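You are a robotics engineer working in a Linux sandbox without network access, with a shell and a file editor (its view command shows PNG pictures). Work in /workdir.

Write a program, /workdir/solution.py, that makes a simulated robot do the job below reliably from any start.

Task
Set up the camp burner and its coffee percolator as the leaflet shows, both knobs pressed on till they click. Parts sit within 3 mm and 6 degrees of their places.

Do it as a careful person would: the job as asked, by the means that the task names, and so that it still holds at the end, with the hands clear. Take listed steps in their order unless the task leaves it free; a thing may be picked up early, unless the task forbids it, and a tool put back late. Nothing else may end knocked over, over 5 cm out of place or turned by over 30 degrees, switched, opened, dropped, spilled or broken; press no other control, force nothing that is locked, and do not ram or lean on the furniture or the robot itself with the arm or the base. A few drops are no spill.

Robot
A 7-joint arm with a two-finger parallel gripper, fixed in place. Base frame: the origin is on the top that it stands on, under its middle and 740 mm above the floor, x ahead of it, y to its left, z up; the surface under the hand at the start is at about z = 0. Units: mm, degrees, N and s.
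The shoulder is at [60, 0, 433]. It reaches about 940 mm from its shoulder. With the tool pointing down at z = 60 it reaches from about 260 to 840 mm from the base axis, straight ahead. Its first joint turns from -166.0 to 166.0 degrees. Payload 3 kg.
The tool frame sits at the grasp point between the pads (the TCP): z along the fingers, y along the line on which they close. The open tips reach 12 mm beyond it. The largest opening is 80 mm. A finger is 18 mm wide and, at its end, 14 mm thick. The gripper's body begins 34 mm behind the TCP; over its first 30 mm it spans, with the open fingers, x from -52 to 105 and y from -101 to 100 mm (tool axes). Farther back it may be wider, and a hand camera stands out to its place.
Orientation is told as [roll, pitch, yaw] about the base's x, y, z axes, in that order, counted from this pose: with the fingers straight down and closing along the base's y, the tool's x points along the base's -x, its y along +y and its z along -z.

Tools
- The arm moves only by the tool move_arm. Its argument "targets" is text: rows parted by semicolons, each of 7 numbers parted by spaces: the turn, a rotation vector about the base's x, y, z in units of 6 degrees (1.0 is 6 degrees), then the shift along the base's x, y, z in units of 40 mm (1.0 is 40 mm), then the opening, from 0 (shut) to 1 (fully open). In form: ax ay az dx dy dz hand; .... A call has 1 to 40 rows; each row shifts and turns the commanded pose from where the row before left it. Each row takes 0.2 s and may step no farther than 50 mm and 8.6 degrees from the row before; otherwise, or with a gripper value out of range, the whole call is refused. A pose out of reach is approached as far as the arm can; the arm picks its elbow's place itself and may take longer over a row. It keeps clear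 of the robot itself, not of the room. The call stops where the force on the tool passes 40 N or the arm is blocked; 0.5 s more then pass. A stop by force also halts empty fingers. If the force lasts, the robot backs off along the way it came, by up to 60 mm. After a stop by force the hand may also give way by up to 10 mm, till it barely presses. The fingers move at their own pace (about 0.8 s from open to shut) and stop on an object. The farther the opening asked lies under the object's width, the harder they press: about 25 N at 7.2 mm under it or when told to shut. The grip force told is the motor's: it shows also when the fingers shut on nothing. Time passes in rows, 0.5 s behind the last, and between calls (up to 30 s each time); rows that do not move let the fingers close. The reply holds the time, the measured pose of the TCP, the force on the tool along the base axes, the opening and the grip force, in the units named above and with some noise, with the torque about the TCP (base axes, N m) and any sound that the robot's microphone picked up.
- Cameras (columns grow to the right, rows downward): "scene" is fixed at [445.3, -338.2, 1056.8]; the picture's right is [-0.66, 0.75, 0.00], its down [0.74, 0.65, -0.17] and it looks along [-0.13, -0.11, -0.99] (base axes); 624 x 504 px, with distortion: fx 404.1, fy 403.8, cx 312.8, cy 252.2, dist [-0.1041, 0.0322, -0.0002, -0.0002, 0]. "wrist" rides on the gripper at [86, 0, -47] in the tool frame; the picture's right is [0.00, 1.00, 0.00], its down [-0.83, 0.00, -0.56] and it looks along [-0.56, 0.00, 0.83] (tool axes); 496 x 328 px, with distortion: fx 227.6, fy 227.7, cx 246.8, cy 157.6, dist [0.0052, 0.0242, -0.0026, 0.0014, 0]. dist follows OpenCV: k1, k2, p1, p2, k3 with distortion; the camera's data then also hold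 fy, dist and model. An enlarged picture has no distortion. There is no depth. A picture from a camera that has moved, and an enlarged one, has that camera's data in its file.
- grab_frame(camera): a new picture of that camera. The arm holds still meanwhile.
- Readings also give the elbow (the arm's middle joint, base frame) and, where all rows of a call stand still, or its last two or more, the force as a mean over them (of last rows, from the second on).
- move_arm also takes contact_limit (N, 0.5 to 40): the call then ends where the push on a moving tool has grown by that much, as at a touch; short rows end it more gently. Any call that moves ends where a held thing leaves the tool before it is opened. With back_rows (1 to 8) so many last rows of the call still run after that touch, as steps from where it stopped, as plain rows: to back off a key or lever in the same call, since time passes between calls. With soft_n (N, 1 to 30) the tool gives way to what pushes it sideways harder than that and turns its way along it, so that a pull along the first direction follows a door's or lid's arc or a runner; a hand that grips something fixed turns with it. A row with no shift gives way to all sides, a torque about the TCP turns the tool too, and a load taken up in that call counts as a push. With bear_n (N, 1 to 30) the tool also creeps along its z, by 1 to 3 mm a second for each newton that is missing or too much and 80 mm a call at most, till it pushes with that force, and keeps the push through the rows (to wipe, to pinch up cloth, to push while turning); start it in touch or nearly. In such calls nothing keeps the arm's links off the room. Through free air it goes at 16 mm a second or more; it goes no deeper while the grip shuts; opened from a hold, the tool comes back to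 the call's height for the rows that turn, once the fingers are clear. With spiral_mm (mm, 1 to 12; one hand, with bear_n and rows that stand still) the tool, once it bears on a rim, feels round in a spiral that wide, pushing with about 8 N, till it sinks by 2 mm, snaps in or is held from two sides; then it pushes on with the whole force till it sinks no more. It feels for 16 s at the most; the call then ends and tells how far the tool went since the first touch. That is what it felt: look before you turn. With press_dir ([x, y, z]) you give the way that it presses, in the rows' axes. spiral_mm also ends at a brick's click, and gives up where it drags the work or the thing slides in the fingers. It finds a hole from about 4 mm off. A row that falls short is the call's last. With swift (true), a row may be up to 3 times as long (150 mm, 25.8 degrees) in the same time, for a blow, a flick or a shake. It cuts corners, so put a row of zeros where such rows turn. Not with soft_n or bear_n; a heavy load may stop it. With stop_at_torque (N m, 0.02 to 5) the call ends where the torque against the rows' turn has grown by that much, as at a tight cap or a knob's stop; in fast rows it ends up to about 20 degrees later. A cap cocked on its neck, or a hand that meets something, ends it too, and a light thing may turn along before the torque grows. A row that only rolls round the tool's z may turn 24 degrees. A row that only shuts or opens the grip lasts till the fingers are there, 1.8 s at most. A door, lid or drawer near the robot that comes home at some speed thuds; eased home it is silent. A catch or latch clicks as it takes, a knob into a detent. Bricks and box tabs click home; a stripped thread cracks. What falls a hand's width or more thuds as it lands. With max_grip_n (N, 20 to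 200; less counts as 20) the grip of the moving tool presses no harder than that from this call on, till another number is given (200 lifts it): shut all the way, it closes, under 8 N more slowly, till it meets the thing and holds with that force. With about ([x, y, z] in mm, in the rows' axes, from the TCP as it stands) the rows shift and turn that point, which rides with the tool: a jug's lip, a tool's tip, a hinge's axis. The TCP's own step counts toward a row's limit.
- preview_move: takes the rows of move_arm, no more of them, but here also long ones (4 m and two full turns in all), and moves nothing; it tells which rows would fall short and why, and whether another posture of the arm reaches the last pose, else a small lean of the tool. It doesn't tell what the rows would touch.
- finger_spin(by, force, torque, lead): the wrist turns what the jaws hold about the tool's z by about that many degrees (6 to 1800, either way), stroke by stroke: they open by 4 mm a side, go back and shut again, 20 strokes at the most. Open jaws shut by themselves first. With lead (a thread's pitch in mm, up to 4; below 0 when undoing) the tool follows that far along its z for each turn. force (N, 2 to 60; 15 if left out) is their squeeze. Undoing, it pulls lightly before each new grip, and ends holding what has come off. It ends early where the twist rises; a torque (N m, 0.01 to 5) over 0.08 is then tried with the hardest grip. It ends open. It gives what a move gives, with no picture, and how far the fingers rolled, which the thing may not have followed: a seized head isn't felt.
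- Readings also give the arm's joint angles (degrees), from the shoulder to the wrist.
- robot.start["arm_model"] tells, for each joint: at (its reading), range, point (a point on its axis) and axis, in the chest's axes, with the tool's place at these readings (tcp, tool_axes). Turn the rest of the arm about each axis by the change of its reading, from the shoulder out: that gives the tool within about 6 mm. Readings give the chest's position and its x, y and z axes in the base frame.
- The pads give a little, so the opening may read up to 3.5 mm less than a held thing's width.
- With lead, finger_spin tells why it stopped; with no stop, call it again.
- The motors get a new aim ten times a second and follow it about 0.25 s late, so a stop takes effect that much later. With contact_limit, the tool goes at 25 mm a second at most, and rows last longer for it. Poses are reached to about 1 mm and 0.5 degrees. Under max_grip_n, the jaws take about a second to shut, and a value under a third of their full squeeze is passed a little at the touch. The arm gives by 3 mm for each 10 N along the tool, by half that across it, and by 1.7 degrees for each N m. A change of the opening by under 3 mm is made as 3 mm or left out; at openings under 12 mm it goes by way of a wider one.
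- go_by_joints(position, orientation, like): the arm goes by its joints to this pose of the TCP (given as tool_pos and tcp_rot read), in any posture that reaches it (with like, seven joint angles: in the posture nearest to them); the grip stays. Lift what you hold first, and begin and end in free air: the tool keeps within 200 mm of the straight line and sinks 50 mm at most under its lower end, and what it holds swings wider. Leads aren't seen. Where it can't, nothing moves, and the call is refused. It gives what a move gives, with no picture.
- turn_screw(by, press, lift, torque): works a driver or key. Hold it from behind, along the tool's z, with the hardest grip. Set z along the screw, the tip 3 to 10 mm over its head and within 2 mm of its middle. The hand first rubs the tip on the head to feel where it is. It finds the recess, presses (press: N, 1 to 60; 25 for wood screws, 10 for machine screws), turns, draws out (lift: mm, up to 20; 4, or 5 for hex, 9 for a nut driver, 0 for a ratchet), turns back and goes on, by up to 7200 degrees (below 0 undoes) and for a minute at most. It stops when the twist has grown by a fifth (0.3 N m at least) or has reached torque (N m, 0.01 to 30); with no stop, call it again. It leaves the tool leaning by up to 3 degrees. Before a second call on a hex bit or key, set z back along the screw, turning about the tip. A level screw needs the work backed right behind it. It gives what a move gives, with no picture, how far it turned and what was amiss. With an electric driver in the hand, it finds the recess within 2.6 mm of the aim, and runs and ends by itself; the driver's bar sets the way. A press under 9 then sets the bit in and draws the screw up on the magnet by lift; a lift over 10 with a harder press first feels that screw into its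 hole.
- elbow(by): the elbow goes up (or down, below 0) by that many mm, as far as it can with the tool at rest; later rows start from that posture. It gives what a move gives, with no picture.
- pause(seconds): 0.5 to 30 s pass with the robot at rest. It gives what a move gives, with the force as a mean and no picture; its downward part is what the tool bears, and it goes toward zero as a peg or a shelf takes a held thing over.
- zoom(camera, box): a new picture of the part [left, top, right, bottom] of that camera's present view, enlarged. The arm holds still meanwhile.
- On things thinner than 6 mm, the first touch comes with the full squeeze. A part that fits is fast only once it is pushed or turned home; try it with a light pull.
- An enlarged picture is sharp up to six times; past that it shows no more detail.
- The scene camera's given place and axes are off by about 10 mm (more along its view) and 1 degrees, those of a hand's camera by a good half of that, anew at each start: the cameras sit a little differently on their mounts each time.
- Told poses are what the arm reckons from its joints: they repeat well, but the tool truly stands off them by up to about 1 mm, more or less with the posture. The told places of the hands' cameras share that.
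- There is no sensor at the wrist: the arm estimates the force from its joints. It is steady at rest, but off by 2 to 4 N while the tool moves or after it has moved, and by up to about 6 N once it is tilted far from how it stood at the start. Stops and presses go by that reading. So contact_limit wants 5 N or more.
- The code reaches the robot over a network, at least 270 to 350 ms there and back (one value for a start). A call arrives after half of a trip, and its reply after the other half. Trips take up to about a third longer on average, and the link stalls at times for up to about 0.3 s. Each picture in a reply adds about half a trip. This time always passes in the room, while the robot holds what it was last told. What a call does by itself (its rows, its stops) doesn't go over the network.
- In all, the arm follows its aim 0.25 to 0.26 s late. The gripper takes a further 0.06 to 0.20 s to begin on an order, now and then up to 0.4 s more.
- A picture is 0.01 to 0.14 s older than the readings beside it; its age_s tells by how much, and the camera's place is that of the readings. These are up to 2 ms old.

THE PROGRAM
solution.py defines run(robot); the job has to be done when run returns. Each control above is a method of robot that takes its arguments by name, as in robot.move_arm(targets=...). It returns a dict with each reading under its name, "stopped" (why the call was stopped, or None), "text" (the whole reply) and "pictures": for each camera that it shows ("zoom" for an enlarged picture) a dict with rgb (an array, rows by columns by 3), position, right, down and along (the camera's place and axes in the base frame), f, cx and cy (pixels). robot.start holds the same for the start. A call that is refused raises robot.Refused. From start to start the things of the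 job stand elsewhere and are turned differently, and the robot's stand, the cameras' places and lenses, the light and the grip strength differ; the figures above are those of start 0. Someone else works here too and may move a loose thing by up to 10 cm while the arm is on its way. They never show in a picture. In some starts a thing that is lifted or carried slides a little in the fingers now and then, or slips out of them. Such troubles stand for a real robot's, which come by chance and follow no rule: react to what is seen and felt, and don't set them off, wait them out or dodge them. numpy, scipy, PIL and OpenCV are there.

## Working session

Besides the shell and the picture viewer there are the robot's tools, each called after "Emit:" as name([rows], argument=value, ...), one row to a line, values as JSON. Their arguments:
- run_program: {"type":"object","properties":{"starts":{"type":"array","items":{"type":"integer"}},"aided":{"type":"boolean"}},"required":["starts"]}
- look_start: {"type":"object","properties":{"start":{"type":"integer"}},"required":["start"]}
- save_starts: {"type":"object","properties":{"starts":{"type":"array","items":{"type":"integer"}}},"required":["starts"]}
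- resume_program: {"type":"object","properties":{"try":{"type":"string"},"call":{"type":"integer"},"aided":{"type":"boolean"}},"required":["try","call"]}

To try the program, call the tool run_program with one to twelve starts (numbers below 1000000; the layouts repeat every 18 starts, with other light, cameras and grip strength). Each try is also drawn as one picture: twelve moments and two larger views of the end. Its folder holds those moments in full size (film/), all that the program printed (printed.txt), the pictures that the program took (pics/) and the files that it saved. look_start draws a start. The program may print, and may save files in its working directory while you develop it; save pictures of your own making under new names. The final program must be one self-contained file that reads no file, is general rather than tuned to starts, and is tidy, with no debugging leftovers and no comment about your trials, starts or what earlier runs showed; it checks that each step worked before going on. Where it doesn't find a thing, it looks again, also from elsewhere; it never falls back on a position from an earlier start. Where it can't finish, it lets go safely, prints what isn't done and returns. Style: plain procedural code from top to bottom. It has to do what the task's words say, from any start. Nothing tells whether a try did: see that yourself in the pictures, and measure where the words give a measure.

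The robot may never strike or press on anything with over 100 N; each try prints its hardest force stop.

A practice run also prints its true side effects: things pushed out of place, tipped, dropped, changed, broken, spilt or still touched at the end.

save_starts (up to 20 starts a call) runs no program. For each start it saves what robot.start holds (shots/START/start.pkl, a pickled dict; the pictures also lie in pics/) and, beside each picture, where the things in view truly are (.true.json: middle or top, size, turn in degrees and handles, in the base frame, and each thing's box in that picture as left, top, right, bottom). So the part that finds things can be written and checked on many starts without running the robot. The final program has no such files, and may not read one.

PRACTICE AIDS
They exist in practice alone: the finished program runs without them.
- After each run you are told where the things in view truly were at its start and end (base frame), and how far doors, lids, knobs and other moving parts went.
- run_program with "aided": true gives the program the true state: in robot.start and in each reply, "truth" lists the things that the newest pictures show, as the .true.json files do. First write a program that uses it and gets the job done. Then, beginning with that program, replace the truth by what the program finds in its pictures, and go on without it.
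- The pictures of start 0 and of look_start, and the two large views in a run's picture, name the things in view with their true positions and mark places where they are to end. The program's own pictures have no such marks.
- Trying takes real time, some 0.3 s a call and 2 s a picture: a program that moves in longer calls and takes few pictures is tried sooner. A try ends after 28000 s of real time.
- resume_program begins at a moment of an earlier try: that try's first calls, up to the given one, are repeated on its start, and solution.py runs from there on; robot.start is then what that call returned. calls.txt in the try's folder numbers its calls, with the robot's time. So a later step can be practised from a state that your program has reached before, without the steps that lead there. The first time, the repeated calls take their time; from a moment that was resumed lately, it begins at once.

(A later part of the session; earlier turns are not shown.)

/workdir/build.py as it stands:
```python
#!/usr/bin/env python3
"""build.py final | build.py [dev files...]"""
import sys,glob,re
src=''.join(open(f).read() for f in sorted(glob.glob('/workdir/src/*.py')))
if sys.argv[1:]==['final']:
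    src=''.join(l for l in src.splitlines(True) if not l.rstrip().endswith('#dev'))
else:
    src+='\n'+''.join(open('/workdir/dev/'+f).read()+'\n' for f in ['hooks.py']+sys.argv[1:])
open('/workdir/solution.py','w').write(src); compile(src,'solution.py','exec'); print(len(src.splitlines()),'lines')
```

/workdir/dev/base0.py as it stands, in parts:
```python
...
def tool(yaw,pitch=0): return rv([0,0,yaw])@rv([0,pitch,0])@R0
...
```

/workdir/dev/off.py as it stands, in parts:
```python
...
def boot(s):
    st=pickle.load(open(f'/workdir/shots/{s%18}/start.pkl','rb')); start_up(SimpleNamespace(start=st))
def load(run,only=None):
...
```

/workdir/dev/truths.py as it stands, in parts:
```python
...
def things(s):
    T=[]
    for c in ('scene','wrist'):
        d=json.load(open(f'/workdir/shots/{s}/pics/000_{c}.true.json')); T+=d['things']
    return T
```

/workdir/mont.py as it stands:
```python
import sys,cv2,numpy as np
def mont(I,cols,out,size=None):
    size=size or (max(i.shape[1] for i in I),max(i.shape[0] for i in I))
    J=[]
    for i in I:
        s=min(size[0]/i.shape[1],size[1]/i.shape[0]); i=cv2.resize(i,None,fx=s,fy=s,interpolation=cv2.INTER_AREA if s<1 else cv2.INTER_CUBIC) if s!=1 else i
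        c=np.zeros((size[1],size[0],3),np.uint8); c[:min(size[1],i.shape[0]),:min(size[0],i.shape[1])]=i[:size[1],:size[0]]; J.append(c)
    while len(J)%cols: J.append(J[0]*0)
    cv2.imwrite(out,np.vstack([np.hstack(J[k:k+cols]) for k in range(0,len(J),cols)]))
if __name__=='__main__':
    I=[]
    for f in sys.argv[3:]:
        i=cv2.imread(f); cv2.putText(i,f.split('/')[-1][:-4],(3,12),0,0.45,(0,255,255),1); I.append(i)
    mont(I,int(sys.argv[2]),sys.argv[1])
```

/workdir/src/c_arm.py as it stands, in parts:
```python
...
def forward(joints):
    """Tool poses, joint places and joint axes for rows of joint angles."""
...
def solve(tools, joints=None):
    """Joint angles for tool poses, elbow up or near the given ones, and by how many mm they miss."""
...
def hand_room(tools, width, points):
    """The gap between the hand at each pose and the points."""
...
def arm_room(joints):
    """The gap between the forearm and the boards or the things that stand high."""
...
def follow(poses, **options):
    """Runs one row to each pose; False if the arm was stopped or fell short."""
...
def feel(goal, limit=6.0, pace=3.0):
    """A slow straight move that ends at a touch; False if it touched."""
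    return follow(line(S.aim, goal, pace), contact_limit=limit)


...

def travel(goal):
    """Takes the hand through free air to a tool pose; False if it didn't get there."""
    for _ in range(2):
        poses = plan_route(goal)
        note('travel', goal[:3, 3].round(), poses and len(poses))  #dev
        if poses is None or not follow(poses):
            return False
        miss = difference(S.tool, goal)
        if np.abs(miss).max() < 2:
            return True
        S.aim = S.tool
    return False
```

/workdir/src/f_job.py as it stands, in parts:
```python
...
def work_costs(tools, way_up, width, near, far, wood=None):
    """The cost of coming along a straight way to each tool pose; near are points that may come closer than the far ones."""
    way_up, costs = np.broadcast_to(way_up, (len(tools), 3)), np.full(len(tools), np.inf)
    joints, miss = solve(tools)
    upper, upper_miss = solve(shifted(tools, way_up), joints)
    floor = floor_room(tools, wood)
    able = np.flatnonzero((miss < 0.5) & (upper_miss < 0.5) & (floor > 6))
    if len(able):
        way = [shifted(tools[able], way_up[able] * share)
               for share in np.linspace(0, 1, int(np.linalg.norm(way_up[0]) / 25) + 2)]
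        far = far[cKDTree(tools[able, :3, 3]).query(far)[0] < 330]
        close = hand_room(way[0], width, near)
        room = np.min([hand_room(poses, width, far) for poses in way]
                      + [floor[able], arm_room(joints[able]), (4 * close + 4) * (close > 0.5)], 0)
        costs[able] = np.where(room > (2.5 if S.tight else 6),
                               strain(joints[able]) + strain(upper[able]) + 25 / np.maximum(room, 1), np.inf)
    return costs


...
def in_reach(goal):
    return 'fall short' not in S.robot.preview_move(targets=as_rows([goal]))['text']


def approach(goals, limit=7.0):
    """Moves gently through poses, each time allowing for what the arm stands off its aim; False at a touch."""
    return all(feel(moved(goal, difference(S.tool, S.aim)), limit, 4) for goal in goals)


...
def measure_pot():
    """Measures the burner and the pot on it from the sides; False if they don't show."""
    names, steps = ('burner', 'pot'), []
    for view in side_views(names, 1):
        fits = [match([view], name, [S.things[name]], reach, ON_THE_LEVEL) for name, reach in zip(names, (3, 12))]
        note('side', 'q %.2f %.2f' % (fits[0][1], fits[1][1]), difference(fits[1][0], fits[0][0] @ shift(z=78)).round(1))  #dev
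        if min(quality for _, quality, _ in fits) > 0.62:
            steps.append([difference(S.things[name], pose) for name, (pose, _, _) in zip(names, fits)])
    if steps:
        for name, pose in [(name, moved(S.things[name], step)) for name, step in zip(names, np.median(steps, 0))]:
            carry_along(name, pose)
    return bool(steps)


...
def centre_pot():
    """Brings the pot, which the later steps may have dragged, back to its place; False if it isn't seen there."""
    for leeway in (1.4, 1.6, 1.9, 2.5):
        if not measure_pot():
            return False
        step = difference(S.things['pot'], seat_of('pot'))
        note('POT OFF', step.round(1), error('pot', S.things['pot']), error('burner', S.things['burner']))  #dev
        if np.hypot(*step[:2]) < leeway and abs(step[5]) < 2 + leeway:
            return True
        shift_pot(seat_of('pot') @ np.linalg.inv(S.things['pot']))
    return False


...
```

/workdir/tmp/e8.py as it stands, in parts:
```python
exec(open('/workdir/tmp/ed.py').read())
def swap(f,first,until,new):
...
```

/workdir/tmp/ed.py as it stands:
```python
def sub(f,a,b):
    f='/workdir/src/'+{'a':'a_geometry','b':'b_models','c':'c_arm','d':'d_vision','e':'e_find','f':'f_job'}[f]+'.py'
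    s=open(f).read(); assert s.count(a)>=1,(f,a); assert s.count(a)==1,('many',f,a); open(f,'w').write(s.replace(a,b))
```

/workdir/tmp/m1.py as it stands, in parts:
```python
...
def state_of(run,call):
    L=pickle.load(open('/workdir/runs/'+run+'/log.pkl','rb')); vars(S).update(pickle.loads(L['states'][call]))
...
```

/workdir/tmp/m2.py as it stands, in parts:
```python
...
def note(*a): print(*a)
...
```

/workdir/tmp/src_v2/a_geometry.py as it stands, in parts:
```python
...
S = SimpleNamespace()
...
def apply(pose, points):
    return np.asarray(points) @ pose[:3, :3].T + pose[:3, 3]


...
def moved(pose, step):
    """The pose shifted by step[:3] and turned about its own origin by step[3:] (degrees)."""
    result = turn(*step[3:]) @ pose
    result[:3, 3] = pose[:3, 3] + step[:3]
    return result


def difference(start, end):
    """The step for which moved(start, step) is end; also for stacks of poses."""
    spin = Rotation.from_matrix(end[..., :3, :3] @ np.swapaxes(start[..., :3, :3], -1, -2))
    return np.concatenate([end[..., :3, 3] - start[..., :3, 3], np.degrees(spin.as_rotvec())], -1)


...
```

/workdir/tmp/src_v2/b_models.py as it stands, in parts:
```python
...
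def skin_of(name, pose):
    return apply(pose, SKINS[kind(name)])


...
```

View /workdir/runs/037_start78/film.png

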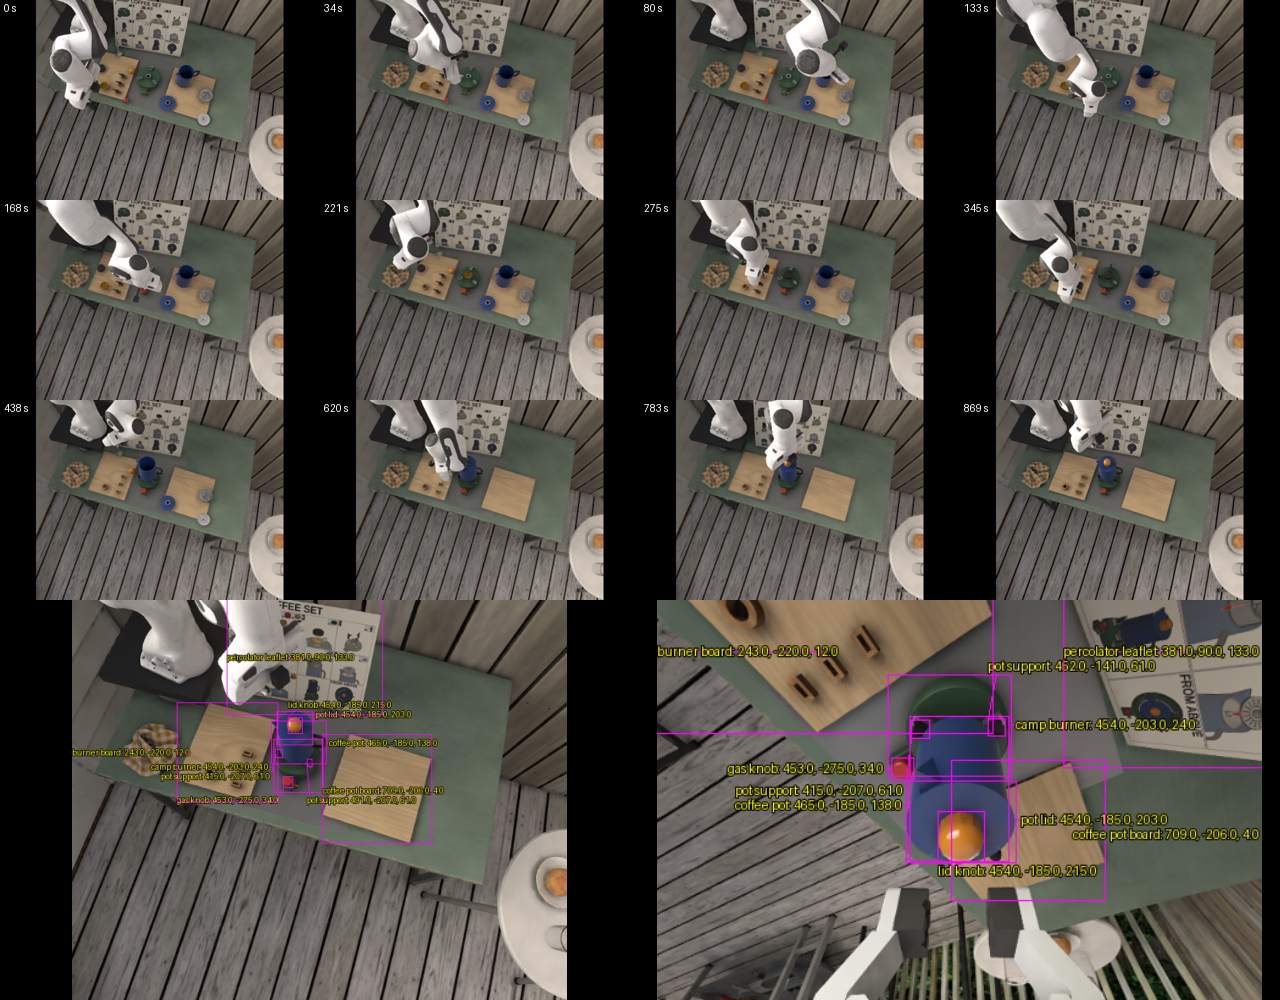

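```bash
cd /workdir && cat tmp/m1.py | head -40; cat dev/off.py | head -50; ls runs/037_start78 runs/037_start78/film; grep -n "hardest press" -r runs/*/log.txt | cut -d: -f1 | uniq -c
```

```text
exec(open('/workdir/dev/off.py').read())
def state_of(run,call):
    L=pickle.load(open('/workdir/runs/'+run+'/log.pkl','rb')); vars(S).update(pickle.loads(L['states'][call]))
def why(name,places,wood):
    pose=S.things[name]; fine=apply(pose, surface(SHAPES[kind(name)], 2.5))
    for style in SIDE_STYLES if fallen(name) else STYLES:
        t0,axis=(side_holds if fallen(name) else top_holds)(name,*style); tools,spans=raised_clear(name,t0,axis,fine,wood)
        c=work_costs(tools,35*way_off(name,tools),gap_for(name),skin_of(name,pose),obstacles([name]),wood if fallen(name) else None); i=np.argmin(c+100*(spans<=2))
        t=tools[i:i+1]; j,m=solve(t)
        b=best_placing(name,np.linalg.inv(np.linalg.inv(pose)@tools[i]),places)
        print(style,'raise %.1f span %.1f cost %.1f'%(distance(t0[i],t[0]),spans[i],c[i]),'miss %.0f floor %.0f arm %.0f'%(m[0],floor_room(t,wood)[0],arm_room(j)[0]),{k:round(float(hand_room(t,gap_for(name),skin_of(k,S.things[k]))[0]),1) for k in S.things if hand_room(t,gap_for(name),skin_of(k,S.things[k]))[0]<8},'place %.1f lean %.0f low %.0f'%(b[0],tilt(b[1]),skin_of(name,b[1])[:,2].min()))
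import os; os.environ['OMP_NUM_THREADS']=os.environ['OPENBLAS_NUM_THREADS']='1'
import glob,json,pickle,sys
sys.path.insert(0,'/workdir')
from mont import mont
exec(''.join(open(f).read() for f in sorted(glob.glob('/workdir/src/*.py')))+open('/workdir/dev/hooks.py').read())
cv2.setNumThreads(1)
def boot(s):
    st=pickle.load(open(f'/workdir/shots/{s%18}/start.pkl','rb')); start_up(SimpleNamespace(start=st))
def load(run,only=None):
    run=run if '/' in run else '/workdir/runs/'+run
    boot(int(run.split('start')[-1])); L=pickle.load(open(run+'/log.pkl','rb')); S.truth=L['truth']; S.mount_error=L['mount_error']; S.final=L['things']
    files=[f for f in sorted(glob.glob(run+'/pics/*.png'),key=lambda f:int(os.path.basename(f).split('_')[0])) if not os.path.basename(f).startswith('000')]; V=[]
    for f,r in zip(files,L['records']):
        if only is not None and r["number"] not in only: continue
        p=json.load(open(f[:-3]+'json')); p['rgb']=cv2.imread(f)[:,:,::-1]; S.mount=r['mount']; S.width=r['width']; S.held=r['held']; S.grip=r['grip']; S.count=r['number']
        v=make_view(p); v.on_hand=r['camera']=='wrist'; v.rec=r; v.wide=not f.endswith('zoom.png'); V.append(v)
    S.held=None; return V
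def drawn(v,items,sc=1,text=''):
    im=cv2.resize(np.ascontiguousarray(v.rgb[:,:,::-1]),None,fx=sc,fy=sc,interpolation=cv2.INTER_CUBIC)
    for n,T in items:
        X,_=visible_edges(v,n,T,5/sc)
        for a in project(v,apply(T,X))[0]: cv2.circle(im,tuple(np.round((a*sc+(sc-1)/2)*16).astype(int)),14,(0,255,0),-1,cv2.LINE_AA,4)
    cv2.putText(im,text,(3,16),0,0.55,(255,0,255),2); return im
SURVEYS=sorted(glob.glob('/workdir/runs/01[23]_start*'),key=lambda r:int(r.split('start')[-1]))
runs/037_start78:
calls.txt
film
film.png
log.pkl
log.txt
pics
printed.txt
solution.py

runs/037_start78/film:
00_0s.png
01_34s.png
02_80s.png
03_133s.png
04_168s.png
05_221s.png
06_275s.png
07_345s.png
08_438s.png
09_620s.png
10_783s.png
11_869s.png
     61 runs/037_start78/log.txt
```

```bash
cd /workdir && cat > tmp/n1.py <<'EOF'
exec(open('/workdir/tmp/m1.py').read())
boot(78)
for c in (282,283,294,307,318,319):
    state_of('037_start78',c)
    j=S.joints[None]; T,P,A=forward(j)
    pts=np.vstack([skin_of(n,S.things[n]) for n in ('pot','lid')])
    own=apply(np.linalg.inv(S.tool),pts)
    i=np.argmin(np.hypot(own[:,0],own[:,1]))
    print(c,np.degrees(S.joints).round(),'tool',S.tool[:3,3].round(),'z',S.tool[:3,2].round(2),'x',S.tool[:3,0].round(2),'hand',hand_room(S.tool[None],48,pts).round(1),'arm',arm_room(j).round(1),'nearest in tool',own[i].round(), 'wrist',P[0,5].round(),'elbow',P[0,3].round())
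    for z0 in range(-220,-30,20):
        m=(own[:,2]>z0)&(own[:,2]<=z0+20)
        if m.any() and c==283: k=np.argmin(np.hypot(*own[m,:2].T)); print('   ',own[m][k].round())
print({k:v[:3,3].round() for k,v in S.things.items()})
EOF
python3 tmp/n1.py; python3 - <<'EOF'
import cv2
im=cv2.imread('/workdir/runs/037_start78/film/09_620s.png'); print(im.shape)
h,w=im.shape[:2]
cv2.imwrite('/workdir/tmp/m.png',cv2.resize(im[:h*2//3,:w*2//3],None,fx=2.2,fy=2.2,interpolation=cv2.INTER_CUBIC))
EOF
```

```text
282 [ -28.   37.    4.  140.  135.    6. -175.] tool [ 341. -169.   40.] z [ 0.17  0.04 -0.99] x [-0.95 -0.25 -0.17] hand [21.2] arm [-0.2] nearest in tool [-65. -30. -27.] wrist [ 389. -148.  259.] elbow [ 287. -116.  637.]
283 [ -26.   39.    1.  138.  136.    8. -176.] tool [ 345. -171.   27.] z [ 0.18  0.04 -0.98] x [-0.95 -0.25 -0.19] hand [17.4] arm [-12.7] nearest in tool [-65. -27. -40.] wrist [ 389. -152.  246.] elbow [ 297. -114.  626.]
    [-123.  -37. -163.]
    [ -75.  -24. -157.]
    [ -82.  -26. -138.]
    [ -79.  -28. -101.]
    [-76. -25. -84.]
    [-70. -27. -60.]
    [-66. -27. -43.]
    [-65. -27. -40.]
294 [ -26.   39.    1.  138.  137.    8. -177.] tool [ 347. -171.   28.] z [ 0.18  0.04 -0.98] x [-0.95 -0.26 -0.18] hand [15.8] arm [-11.5] nearest in tool [-63. -27. -39.] wrist [ 391. -151.  248.] elbow [ 297. -112.  627.]
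307 [ -25.   39.    0.  138.  136.    8. -175.] tool [ 347. -171.   28.] z [ 0.18  0.04 -0.98] x [-0.95 -0.25 -0.18] hand [15.4] arm [-11.7] nearest in tool [-63. -27. -39.] wrist [ 391. -149.  248.] elbow [ 299. -109.  627.]
318 [-63.  44.  29. 158.  27. -26. -82.] tool [ 342. -169.   40.] z [ 0.16  0.05 -0.99] x [-0.95 -0.26 -0.17] hand [20.5] arm [69.8] nearest in tool [-65. -29. -28.] wrist [274. -98. 242.] elbow [ 219. -224.  610.]
319 [-63.  48.  28. 156.  25. -28. -82.] tool [ 341. -169.   23.] z [ 0.17  0.05 -0.98] x [-0.95 -0.25 -0.18] hand [20.8] arm [64.8] nearest in tool [-68. -30. -44.] wrist [273. -98. 225.] elbow [ 223. -236.  589.]
{'stand': array([60.,  0.,  0.]), 'robot': array([60.,  0.,  0.]), 'burner': array([ 454., -186.,   -0.]), 'leaflet': array([391.,  -5.,  -0.]), 'pot': array([ 454., -186.,   78.]), 'lid': array([ 454., -186.,  192.]), 'lid knob': array([ 342., -169.,    9.]), 'basket': array([ 454., -188.,  147.]), 'spreader plate': array([ 454., -188.,  185.]), 'support 1': array([ 454., -135.,   34.]), 'support 2': array([ 409., -211.,   34.]), 'support 3': array([ 498., -211.,   34.]), 'rack': array([ 307., -270.,    8.]), 'gas knob': array([ 454., -276.,   26.]), 'burner head': array([ 454., -185.,   35.]), 'pump stem': array([ 453., -187.,   82.]), 'burner cap': array([ 454., -185.,   55.])}
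(400, 640, 3)
```

View /workdir/tmp/m.png

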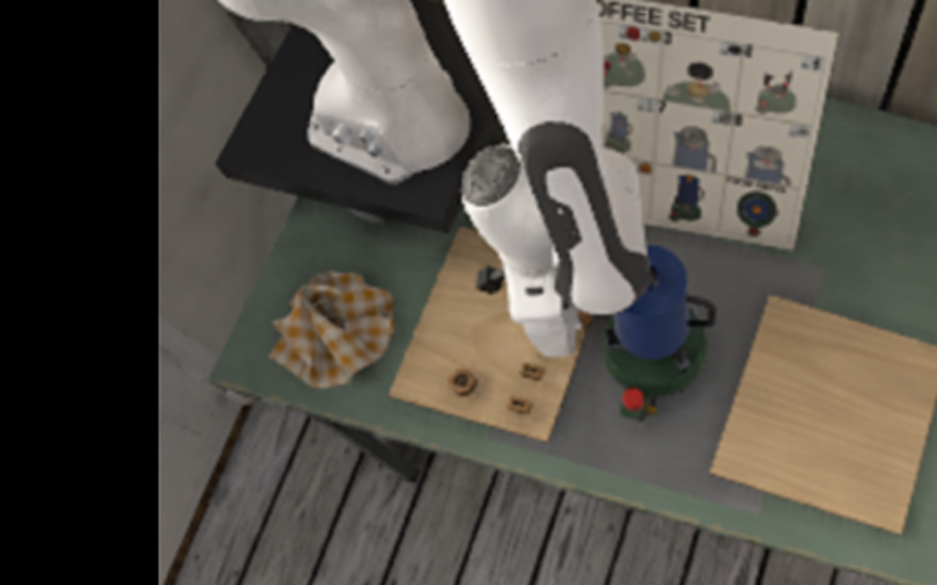

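```bash
cd /workdir && cat > tmp/n2.py <<'EOF'
exec(open('/workdir/tmp/m1.py').read())
for run in sorted(glob.glob('/workdir/runs/03[67]_start*')):
    boot(int(run.split('start')[-1])); L=pickle.load(open(run+'/log.pkl','rb'))['states']
    J=[];T=[];R=[];C=[]
    for c,b in L.items():
        st=pickle.loads(b)
        if c<10 or (J and np.abs(st['joints']-J[-1]).max()<0.01): continue
        vars(S).update(st); J.append(S.joints); T.append(S.tool); C.append(c)
        R.append(arm_room(S.joints[None])[0])
    J=np.array(J); P,m=solve(np.array(T)); d=np.degrees(np.abs(J-P)); R=np.array(R)
    w=np.linalg.norm(forward(J)[1][:,5]-forward(P)[1][:,5],axis=1)
    print(run[-7:],len(J),'wrist off 50/90/max',np.percentile(w,[50,90,100]).round(),'n>40',(w>40).sum(),'min room %.0f'%R.min(),'c',C[R.argmin()],[ (C[i],np.degrees(J[i,[2,4,5]]).round().tolist()) for i in np.flatnonzero(w>60)[::4][:3]])
EOF
python3 tmp/n2.py; python3 -c "
import pickle;print(pickle.load(open('shots/0/start.pkl','rb'))['arm_model']['range'])"; for r in 69:164 71:143; do grep -n "^${r#*:} " runs/037_start${r%:*}/calls.txt; done
```

```text
start62 190 wrist off 50/90/max [12. 38. 53.] n>40 13 min room 22 c 335 []
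start63 166 wrist off 50/90/max [12. 38. 64.] n>40 16 min room 24 c 287 [(169, [-28.0, 56.0, 19.0])]
start64 171 wrist off 50/90/max [ 8. 27. 42.] n>40 1 min room 13 c 42 []
start65 183 wrist off 50/90/max [18. 39. 62.] n>40 17 min room 35 c 287 [(170, [-21.0, 54.0, 14.0])]
start66 207 wrist off 50/90/max [10. 40. 65.] n>40 21 min room 20 c 324 [(75, [35.0, -57.0, 27.0]), (316, [-4.0, -48.0, -8.0])]
start67 184 wrist off 50/90/max [ 6. 31. 72.] n>40 15 min room 22 c 258 [(187, [-30.0, -51.0, -17.0])]
start68 172 wrist off 50/90/max [ 3. 31. 52.] n>40 9 min room 12 c 281 []
start69 171 wrist off 50/90/max [11. 34. 71.] n>40 8 min room 45 c 42 [(105, [-29.0, -56.0, -13.0])]
start70 183 wrist off 50/90/max [ 9. 37. 54.] n>40 11 min room 18 c 297 []
start71 167 wrist off 50/90/max [  5.  35. 163.] n>40 10 min room 9 c 240 [(108, [-2.0, 115.0, 16.0]), (115, [-2.0, 118.0, 15.0]), (134, [2.0, 111.0, 15.0])]
start72 182 wrist off 50/90/max [10. 21. 40.] n>40 0 min room 38 c 299 []
start73 192 wrist off 50/90/max [13. 35. 82.] n>40 14 min room 28 c 269 [(67, [2.0, -60.0, 1.0]), (73, [-10.0, -66.0, -6.0])]
start74 180 wrist off 50/90/max [ 7. 31. 56.] n>40 10 min room 29 c 259 []
start75 181 wrist off 50/90/max [16. 33. 53.] n>40 11 min room 0 c 110 []
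start76 193 wrist off 50/90/max [ 8. 35. 65.] n>40 15 min room 43 c 317 [(122, [-12.0, -43.0, -14.0])]
start77 198 wrist off 50/90/max [15. 24. 51.] n>40 3 min room 21 c 310 []
start78 201 wrist off 50/90/max [ 22.  70. 148.] n>40 60 min room -13 c 283 [(75, [36.0, -63.0, 22.0]), (81, [29.0, -71.0, 20.0]), (123, [19.0, -60.0, 12.0])]
start79 179 wrist off 50/90/max [ 5. 25. 35.] n>40 0 min room 13 c 286 []
[[-164.0, 164.0], [-99.0, 99.0], [-164.0, 164.0], [6.0, 174.0], [-164.0, 164.0], [-33.0, 179.0], [-209.0, 119.0]]
164:164 362.4 s move_arm
143:143 333.5 s move_arm
```

```bash
cd /workdir && cat > tmp/n3.py <<'EOF'
import re,numpy as np
# start: burner, yaw, supports (x,y,yaw), pot (x,y,yaw), lid
T={62:((145,-485),90,[(149,-448),(149,-523),(84,-485)],(127,-474,90),(128,-485)),
63:((199,-480),88,[(204,-443),(201,-518),(138,-477)],(182,-469,88),(181,-479)),
64:((189,-497),91,[(192,-460),(193,-535),(128,-498)],(171,-487,91),(172,-498)),
65:((150,-481),93,[(152,-443),(155,-518),(88,-485)],(131,-471,93),(131,-482)),
66:((162,-493),-50,[(183,-525),(135,-467),(210,-454)],(183,-492,-51),(177,-484)),
67:((479,-178),-179,[(517,-174),(480,-240)],(470,-197,-179),(481,-197)),
68:((461,-215),6,[(499,-215),(424,-222),(455,-153)],(471,-196,5),(460,-197)),
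69:((487,-193),130,[(466,-161),(515,-219),(441,-233)],(468,-197,129),(475,-206)),
70:((145,-484),91,[(149,-446),(149,-522),(83,-486)],(127,-473,91),(127,-485)),
71:((158,-499),-57,[(135,-470),(210,-467)],(180,-501,-59),(176,-491)),
72:((177,-487),84,[(185,-450),(177,-525),(116,-481)],(160,-474,84),(160,-485)),
73:((506,157),42,[(537,180),(480,129),(464,203)],(502,179,42),(494,171)),
74:((459,-204),4,[(497,-205),(422,-210),(455,-142)],(470,-186,4),(459,-187)),
75:((142,-489),95,[(143,-451),(150,-526),(81,-495)],(124,-480,94),(125,-491)),
76:((455,-215),131,[(483,-241),(409,-256)],(435,-218,132),(443,-227)),
77:((214,-485),84,[(221,-449),(214,-523),(152,-480)],(197,-473,84),(196,-483)),
78:((454,-203),0,[(491,-207),(415,-207),(452,-141)],(465,-185,1),(454,-185)),
79:((483,-184),133,[(460,-154),(512,-209),(439,-226)],(463,-187,133),(470,-194))}
u=lambda a:np.array([np.cos(np.radians(a)),np.sin(np.radians(a))])
E=[]
for s,(b,y,sup,p,l) in T.items():
    ax=np.array(b)+18*u(y+90); est=[ax]
    for q in sup: est.append(min((np.array(q)-43.5*u(y+k) for k in (90,-30,-150)),key=lambda e:np.linalg.norm(e-ax)))
    ax=np.mean(est,0); pot=np.array(p[:2])-10.6*u(p[2])-ax; lid=np.array(l)-ax
    log=open('runs/03%d_start%d/log.txt'%(6 if s<68 else 7,s)).read()
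    sides=-np.array([[float(x) for x in m.split()[:2]] for m in re.findall(r'side q .*?\[(.*?)\]',log)[-3:]])
    off=-np.array([float(x) for x in re.findall(r'POT OFF \[(.*?)\]',log)[-1].split()[:2]])
    R=np.array([u(y),u(y+90)])
    E.append([*R@(off-pot),*R@(sides.mean(0)-pot),*R@(sides.mean(0)-lid)])
    print(s,'pot',pot.round(1),'%.1f'%np.hypot(*pot),'lid',lid.round(1),'%.1f'%np.hypot(*lid),'median',off,'mean',sides.mean(0).round(1))
print(np.mean(E,0).round(2),np.std(E,0).round(2))
EOF
python3 tmp/n3.py
```

```text
62 pot [-0.2  0.6] 0.7 lid [0.8 0.2] 0.8 median [ 0.6 -0.5] mean [ 0.4 -0.4]
63 pot [ 0.6 -0.3] 0.7 lid [-0.   0.3] 0.3 median [ 0.8 -1.1] mean [ 0.9 -1. ]
64 pot [ 0.2 -0. ] 0.2 lid [ 1.  -0.4] 1.1 median [ 0.9 -0.7] mean [ 0.8 -0.7]
65 pot [-0.2  0.4] 0.4 lid [-0.8 -0. ] 0.8 median [ 0.3 -0.3] mean [0.3 0. ]
66 pot [ 0.4 -1.9] 1.9 lid [ 1.1 -2.1] 2.4 median [ 0.2 -1.5] mean [ 0.4 -1.5]
67 pot [ 1.2 -0.5] 1.3 lid [ 1.6 -0.7] 1.7 median [ 1.  -0.5] mean [ 1.5 -0.7]
68 pot [ 1.2 -0.1] 1.2 lid [ 0.7 -0.2] 0.8 median [0.3 0.4] mean [0.1 0. ]
69 pot [ 0.9 -0.8] 1.2 lid [ 1.2 -1.6] 2.0 median [ 1.2 -0.5] mean [ 1.1 -0.7]
70 pot [0.2 1. ] 1.0 lid [-0.  -0.4] 0.4 median [ 0.2 -0.4] mean [ 0.3 -0.1]
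71 pot [ 1.1 -2. ] 2.3 lid [ 2.5 -1.1] 2.8 median [ 1.2 -0.6] mean [ 1.3 -1.1]
72 pot [-0.4  0.7] 0.8 lid [0.7 0.3] 0.8 median [ 0.6 -0.2] mean [0.4 0.1]
73 pot [0.4 1.3] 1.4 lid [0.3 0.4] 0.5 median [-0.7  0.4] mean [-0.7  0.6]
74 pot [ 1.5 -1. ] 1.8 lid [ 1.1 -1.2] 1.6 median [ 1.  -0.8] mean [ 1.  -0.7]
75 pot [0.2 0.1] 0.2 lid [ 0.5 -0.4] 0.6 median [ 0.1 -0.4] mean [ 0.3 -0.4]
76 pot [0.4 1.2] 1.2 lid [1.3 0. ] 1.3 median [1.1 0.3] mean [1.1 0.4]
77 pot [0.1 0.2] 0.3 lid [0.2 0.8] 0.8 median [ 0.2 -0.2] mean [ 0.3 -0.3]
78 pot [ 1.4 -0.2] 1.4 lid [1. 0.] 1.0 median [ 0.2 -0.3] mean [0.2 0.1]
79 pot [0.  1.6] 1.6 lid [-0.2  2.3] 2.3 median [0.9 1. ] mean [1.  0.8]
[-0.77 -0.12 -0.73 -0.09 -0.42 -0.08] [0.44 0.47 0.36 0.39 0.63 0.51]
```

```bash
cd /workdir && cat > tmp/e9.py <<'EOF'
exec(open('/workdir/tmp/ed.py').read())
sub('f', "np.median(steps, 0))]", "np.mean(steps, 0))]")
sub('f', "for leeway in (1.4, 1.6, 1.9, 2.5):", "for leeway in (1.2, 1.5, 1.8, 2.4):")
sub('c', '''def travel(goal):''', '''def arm_clear(poses):
    """Whether the arm stays clear at the tool poses in the posture that it has picked, which may not be the planned one."""
    note('  arm room %.0f' % arm_room(solve(np.array(poses), S.joints)[0]).min()) if arm_room(solve(np.array(poses), S.joints)[0]).min() < 6 else 0  #dev
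    return arm_room(solve(np.array(poses), S.joints)[0]).min() > -2


def travel(goal):''')
sub('c', '''        if poses is None or not follow(poses):
            return False
''', '''        if poses is None or not (follow(poses[:-7]) and arm_clear(poses[-3:]) and follow(poses[-7:])):
            return False
''')
sub('f', '''    return 'fall short' not in S.robot''', '''    return arm_clear([goal]) and 'fall short' not in S.robot''')
sub('f', '''    return all(feel(moved(goal, difference(S.tool, S.aim)), limit, 4) for goal in goals)''',
 '''    return all(arm_clear([goal]) and feel(moved(goal, difference(S.tool, S.aim)), limit, 4) for goal in goals)''')
sub('f', "(4 * close + 4) * (close > 0.5)], 0)", "(4 * close + 4) * (close > (0 if S.held else 0.5))], 0)")
sub('f', "room > (2.5 if S.tight else 6)", "room > (2.5 if S.tight or S.held else 6)")
EOF
python3 tmp/e9.py; ./build.py; cat resume.py
```

```text
1919 lines
#!/usr/bin/env python3
"""resume.py RUN CALL 'code' : builds solution.py that restores the state saved before call CALL+1 and runs code"""
import sys,pickle,zlib,base64,os
run,call,code=sys.argv[1],int(sys.argv[2]),sys.argv[3]
L=pickle.load(open(f'/workdir/runs/{run}/log.pkl','rb'))
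blob=base64.b64encode(zlib.compress(L['states'][call])).decode()
open('/workdir/dev/resumed.py','w').write('@guarded\ndef run(robot):\n    restore(robot,%r)\n'%blob+''.join('    '+l+'\n' for l in code.splitlines())+'    finish()\n')
os.system('/workdir/build.py resumed.py')
```

```bash
cd /workdir && cat > tmp/e9.py <<'EOF'
exec(open('/workdir/tmp/ed.py').read())
sub('c', '''def arm_clear(poses):
    """Whether the arm stays clear at the tool poses in the posture that it has picked, which may not be the planned one."""
    note('  arm room %.0f' % arm_room(solve(np.array(poses), S.joints)[0]).min()) if arm_room(solve(np.array(poses), S.joints)[0]).min() < 6 else 0  #dev
    return arm_room(solve(np.array(poses), S.joints)[0]).min() > -2
''','''def arm_clear(goal):
    """Whether the arm stays clear at a tool pose in the posture that it has picked, which may not be the planned one."""
    room = arm_room(solve(goal[None], S.joints)[0])[0]
    note('  arm room %.0f' % room) if room < 6 else 0  #dev
    return room > -2
''')
sub('c', "arm_clear(poses[-3:])", "arm_clear(goal)")
sub('f', "return arm_clear([goal]) and 'fall", "return arm_clear(goal) and 'fall")
sub('f', "all(arm_clear([goal]) and", "all(arm_clear(goal) and")
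EOF
python3 tmp/e9.py; ./resume.py 037_start78 274 "note('RESULT', install('lid knob'), finish_off())"
```

```text
1926 lines
```

Emit:
resume_program(try="037_start78", call=274)

```text
start 78: the program ran to its end; ended at 701 s after 44 calls; force stops 0; side effects: none; picture: runs/038_start78/film.png
truly, at the start (base frame, mm): camp burner middle [454.0, -203.0, 24.0], turned 0.0 degrees; burner head middle [223.0, -310.0, 23.0], turned 0.0 degrees; burner cap middle [156.0, -205.0, 16.0], turned -4.0 degrees; pot support middle [300.0, -320.0, 35.0], turned 0.0 degrees; pot support middle [300.0, -270.0, 35.0], turned 0.0 degrees; pot support middle [300.0, -220.0, 35.0], turned 0.0 degrees; coffee pot middle [666.0, -134.0, 68.0], turned 28.0 degrees; pump stem middle [220.0, -59.0, 64.0], turned -84.0 degrees; coffee basket middle [801.0, -204.0, 27.0], turned -2.0 degrees; spreader plate middle [824.0, -335.0, 14.0], turned -78.0 degrees; pot lid middle [602.0, -303.0, 19.0], turned -88.0 degrees; gas knob middle [369.0, -352.0, 12.0], turned 105.0 degrees; lid knob middle [342.0, -169.0, 21.0], turned -106.0 degrees; burner board middle [243.0, -220.0, 12.0], turned 0.0 degrees; yellow cloth middle [13.0, -274.0, 19.0], its own corners [[4.0, -279.0, 1.0], [99.0, -268.0, 6.0], [94.0, -253.0, 23.0], [-61.0, -348.0, 1.0]], 29% lying open
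truly, at the end (base frame, mm): camp burner middle [454.0, -203.0, 24.0], turned 0.0 degrees; pot support middle [491.0, -207.0, 61.0], turned -30.0 degrees; pot support middle [416.0, -207.0, 61.0], turned -150.0 degrees; pot support middle [454.0, -142.0, 61.0], turned 90.0 degrees; coffee pot middle [465.0, -186.0, 138.0], turned 0.0 degrees; pot lid middle [454.0, -186.0, 203.0], turned -119.0 degrees; gas knob middle [453.0, -275.0, 34.0], turned -179.0 degrees; lid knob middle [454.0, -186.0, 215.0], turned -167.0 degrees; percolator leaflet middle [381.0, 90.0, 133.0], turned 5.0 degrees; burner board middle [243.0, -220.0, 12.0], turned 0.0 degrees; coffee pot board middle [709.0, -206.0, 4.0], turned -2.0 degrees
```

```bash
cd /workdir; grep -c "hardest press" runs/038_start78/log.txt; ./lg 038_start78 0 660 all | cut -c1-130 | head -30; grep -E "RESULT|POT OFF" runs/038_start78/log.txt | cut -c1-120
```

```text
0
601 c274 p90 travel [377. -193. 248.] 8
604 c278 p92 look lid knob .75 at [342. -169. 8.] tilt 0
604 c278 p92 hold lid knob cost 4.8 (-10, 0, 1) of 11
604 c278 p92 travel [341. -169. 58.] 27
620 c280 p92 arm room -17
620 c280 p92 hold lid knob cost 4.9 (-10, 0, 2) of 10
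620 c280 p92 travel [341. -170. 58.] 20
629 c284 p93 look lid knob .63 at [342. -169. 8.] tilt 0
635 c287 p93 down [0 0 0 -.3 .2 .2]
637 c288 p93 shut 34.4
640 c289 p93 lifted 34.4
640 c289 p93 travel [454. -186. 259.] 24
651 c292 p94 in hand lid knob q .67 .66 [0 .3 .1 .1 0 0] [-.1 .3 .2 .2 -.1 0] at [454. -187. 244.] tilt 0
651 c293 p95 target lid q .81 [.2 .3 -.3 -.1 0 0]
657 c296 p95 entry [0 -.2 0 0 .1 .1]
659 c297 p95 < move_arm [453.9, -186.3, 217.9] [.0, 1.1, 1.7] 34.4 row 5: touch
659 c297 p95 sunk [.2 -.5 1.2 0 .1 .1] [0 1.1 1.7] 34.4 False
 698.9  929 c316 p100 POT OFF [-0.2  0.2 -0.2 -0.1 -0.1  0.8] at [ 454. -186.   78.] tilt 0 at [ 453. -186.   -0.] tilt 
 698.9  930 c317 p101 RESULT True True
```

```bash
cd /workdir && cat dev/topple.py dev/job6.py; cat tmp/m4.py; sed -n 1,95p src/b_models.py
```

```text
import random
def topple(name,pitch_out,height):
    """dev: picks a part and lets it fall over a free spot with the hand pitched"""
    view=inspect(name)
    if view is None: return False
    spots=free_spots(view,name,np.zeros((0,4,4)))
    if not spots or not take(name,spots,wood_near(view,name)): return False
    inner=sorted(spots,key=lambda p:distance(p,S.things['leaflet']))[:3]
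    for spot in random.sample(inner,len(inner)):
      for lift in (0,30,60):
        tools=np.array([shift(*spot[:3,3]+[0,0,height+lift])@turn(z=y)@DOWN@turn(y=pitch_out) for y in range(0,360,10)])
        for t in choose(tools,np.zeros(len(tools)))[:2]:
            if travel(t):
                note('TOPPLE',name,pitch_out,t[:3,3].round()); set_opening(60); S.held=None; below=middle_of(name,S.tool@S.grip)[:2]; rise(40)
                lose(name,np.append(below,BOARD+CENTRES[kind(name)][2])); return True
    put_down(spots); return False
@guarded
def run(robot):
    start_up(Spy(robot)); random.seed(int(robot.start['tool_pos'][0]*10))
    get_bearings(); search()
    S.tabletop = Delaunay([pose[:2, 3] for name, pose in S.things.items() if name not in ('stand', 'robot')] + list(apply(S.things['leaflet'], [(-200, 0, 0), (200, 0, 0)])[:, :2]))
    for name in STEPS:
        if name not in ('pot','support 2','support 3') and not topple(name,random.choice([70,70,-55,55]),random.choice([70,90])+60*(name=='pump stem')): note('NOT TOPPLED',name)
        ok=install(name); note('RESULT',name,ok)
        if not ok: break
    else: note('RESULT finish',finish_off())
    finish()
exec(open('/workdir/tmp/m1.py').read())
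run,call,last,name=sys.argv[1],int(sys.argv[2]),int(sys.argv[3]),sys.argv[4]
V=load(run,range(last-3,last+1)); state_of(run,call); S.tight=False
v=[v for v in V if v.wide and v.on_hand][-1]; wood=wood_near(v,name); print(S.things[name].round(2))
why(name,[seat_of(name)],wood)
places=free_spots(v,name,np.zeros((0,4,4))); print(np.array(places)[:,:3,3].round().tolist()); why(name,places,wood)


# ---------------------------------------------------------------- the shapes of the things

def stencil(polygon):
    """A polygon as a mask of quarter millimetres, shrunk by one of them."""
    low = polygon.min(0) - 1
    mask = np.zeros(np.ceil((polygon.max(0) + 1 - low) * 4).astype(int)[::-1], np.uint8)
    cv2.fillPoly(mask, [np.round((polygon - low) * 64).astype(np.int32)], 1, shift=4)
    return low, cv2.erode(mask, np.ones((3, 3), np.uint8)) > 0


def covers(solid, across, up):
    low, mask = solid['stencil']
    column = np.clip((across - low[0]) * 4 + 0.5, 0, mask.shape[1] - 1).astype(np.int32)
    row = np.clip((up - low[1]) * 4 + 0.5, 0, mask.shape[0] - 1).astype(np.int32)
    return mask[row, column]


def turned(profile, rims=(), walls=(), frame=np.eye(4)):
    """A round solid from (radius, height) pairs; rims numbers its sharp corners, walls the faces that outline it."""
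    profile = np.array(profile, float)
    filled = np.where([True, False] & (profile == 0), -1, profile)
    return dict(form='turned', corners=profile, rims=rims, walls=walls, frame=frame, stencil=stencil(filled))


def slab(polygon, half, frame=np.eye(4), drawn=True):
    """A flat solid from (x, z) corners that reaches half its thickness to either side."""
    polygon = np.array(polygon, float)
    front, back = np.insert(polygon, 1, half, 1), np.insert(polygon, 1, -half, 1)
    segments = loop(front) + loop(back) + list(zip(front, back)) if drawn else []
    return dict(form='slab', corners=polygon, half=half, segments=segments, frame=frame, stencil=stencil(polygon))


def block(x0, x1, half, z0, z1, frame=np.eye(4)):
    return slab([(x0, z0), (x1, z0), (x1, z1), (x0, z1)], half, frame, drawn=False)


def tube(path, radius):
    """Round rods from one (x, z) corner to the next."""
    return [turned([(0, 0), (radius, 0), (radius, np.hypot(*run)), (0, np.hypot(*run))], (), (1,),
                   shift(x, 0, z) @ turn(y=np.degrees(np.arctan2(*run))))
            for (x, z), run in zip(path, np.diff(path, axis=0))]


def creases(corners, frame=np.eye(4)):
    return dict(form='lines', segments=loop(np.array(corners, float)), frame=frame)


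def rectangle(half_x, half_y, height, frame=np.eye(4)):
    return creases(np.array([(-1, -1, 1), (1, -1, 1), (1, 1, 1), (-1, 1, 1)]) * [half_x, half_y, height], frame)


def placed(solids, frames):
    return [dict(solid, frame=frame @ solid['frame']) for frame in frames for solid in solids]


SLOTS = [turn(z=angle) @ shift(x=51) for angle in (90, 210, 330)]
VALVE = shift(y=-90)
SHEET = turn(x=60) @ shift(y=150)
HOLDERS = {'support 1': shift(y=50), 'support 2': shift(), 'support 3': shift(y=-50)}
RING = shift(-85, -40)
SHAPES = {
    'burner': [
        turned([(0, 0), (72, 0), (72, 18), (66, 32), (0, 32)]),
        turned([(14, 32), (14, 48), (10.75, 48), (9.45, 46.5), (9.45, 32)], (1, 2, 3)),
        turned([(0, 24), (7, 24), (7, 26), (2.5, 26), (2.5, 36), (0, 36)], (2,), (3,), VALVE),
        block(-16, 16, 19, 0, 24, shift(y=-89)),
        *[block(-12, 12, 6.5, 32, 48, slot) for slot in SLOTS],
        *[rectangle(*half, 48, slot) for slot in SLOTS for half in ((12, 6.5), (9.85, 3.85))]],
    'gas knob': [turned([(0, 9), (3.6, 9), (3.6, 0), (14, 0), (14, 14), (12, 16), (0, 16)], (2, 3, 4, 5), (3,))],
    'burner head': [turned([(0, 0), (7.6, 0), (9, 1.4), (9, 13), (24, 16), (24, 26), (18.4, 26), (16.9, 24.3),
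                            (16.9, 19), (0, 19)], (1, 4, 5, 6, 7, 8), (2, 4))],
    'burner cap': [turned([(0, 0), (15, 0), (16, 1), (16, 6), (25, 6), (25, 13.7), (22, 16), (0, 16)], (1, 4), (4, 5))],
    'support': [slab([(-8, 0), (8, 0), (8, 54), (3, 54), (-1.5, 44), (-23, 44), (-23, 39), (-8, 30)], 2)],
    'pot': [
        turned([(0, 0), (47.6, 0), (43, 120), (41.2, 120), (40, 118.5), (44.6, 4), (31, 4), (31, 10), (28.2, 10),
                (25.7, 7), (25.7, 4), (0, 4)], (1, 2, 4), (1,)),
        *tube([(43, 104), (70, 104), (78, 95.5), (78, 51.5), (46, 35)], 4.5),
        slab([(-43, 116), (-60, 117), (-45, 92)], 4, drawn=False),
        creases([(-41, 11, 117), (-62.3, 0, 119), (-41, -11, 117)])],
    'pump stem': [turned([(0, 0), (25, 0), (25, 3), (3.5, 13.5), (3.5, 62), (8, 62), (8, 65), (3.5, 65), (3.5, 119),
                          (2.5, 120), (0, 120)], (1, 2, 6, 9), (3, 7))],
    'stem foot': [turned([(0, 0), (25, 0), (25, 3), (0, 15)], (1, 2))],
    'basket': [turned([(3.9, 0), (35, 0), (35, 38), (32.4, 38), (32.4, 2), (7, 2), (7, 36), (5.2, 36), (3.9, 34.7)],
                      (1, 2, 3, 6, 7), (1, 5))],
    'spreader plate': [turned([(3.9, 0), (35, 0), (35, 2.5), (8.5, 2.5), (8.5, 12), (5.4, 12), (3.9, 10.5)],
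                              (1, 2, 3, 4, 5), (3,))],
    'lid': [turned([(9.8, 6), (12.7, 6), (35.6, 6), (35.6, 0), (38, 0), (39, 1), (39, 6), (45, 6), (45, 8.5), (12.9, 10),
                    (12.9, 20.5), (12, 22), (9.8, 22)], (0, 1, 3, 7, 8, 11, 12), (9,))],
    'lid knob': [turned([(0, 12), (13.2, 12), (13.2, 0), (17.6, 0), (17.6, 13), (16, 20), (12, 24), (5, 26), (0, 26)],
                        (2, 3, 4), (3, 4))],
    'holder': [block(-13.2, 13.2, 7.2, 0, 15), rectangle(13.2, 7.2, 15)],
    'stand': [block(-260, 90, 203, 75, 100, shift(y=72))],
    'robot': [turned([(0, 100), (95, 100), (95, 480), (0, 480)]), block(-160, 0, 95, 100, 150)],
```

```bash
cd /workdir && for f in runs/0{17,18,19,20,21,22,23,24,25,26,36,37}_*/log.txt; do awk -v f=$f '/ hold /{h=$6" "$7} /lifted/{t=$1} /left the tool/{print f,h,"at",$1,"lifted",t}' $f 2>/dev/null; done; ls runs | grep -c .; for f in runs/0{25,26,36,37}_*/log.txt; do grep -c "shut" $f; done | paste -sd+ | bc
```

```text
runs/017_start38/log.txt knob cost at 1664.0 lifted 
runs/025_start45/log.txt burner head at 178.5 lifted 173.2
runs/025_start47/log.txt burner head at 163.9 lifted 161.8
runs/026_start55/log.txt basket cost at 550.6 lifted 504.7
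runs/026_start61/log.txt support 3 at 341.2 lifted 301.3
runs/026_start61/log.txt spreader plate at 549.4 lifted 542.4
runs/036_start62/log.txt burner cap at 230.4 lifted 161.3
93bash: bc: command not found
```

```bash
cd /workdir && ./lg 026_start61 335 420 | cut -c1-140 | head -20; echo; ./lg 026_start55 540 620 | cut -c1-140 | head
```

```text
341 c157 p56 < move_arm [682.1, -236.0, 82.7] [-.1, -.8, .6] .0 row 6: the held thing left the tool
341 c157 p56 GRASP FAILED .0

551 c254 p85 < move_arm [715.6, 417.0, 80.5] [-1.0, .3, -.7] .0 row 8: the held thing left the tool
551 c254 p85 GRASP FAILED .0
```

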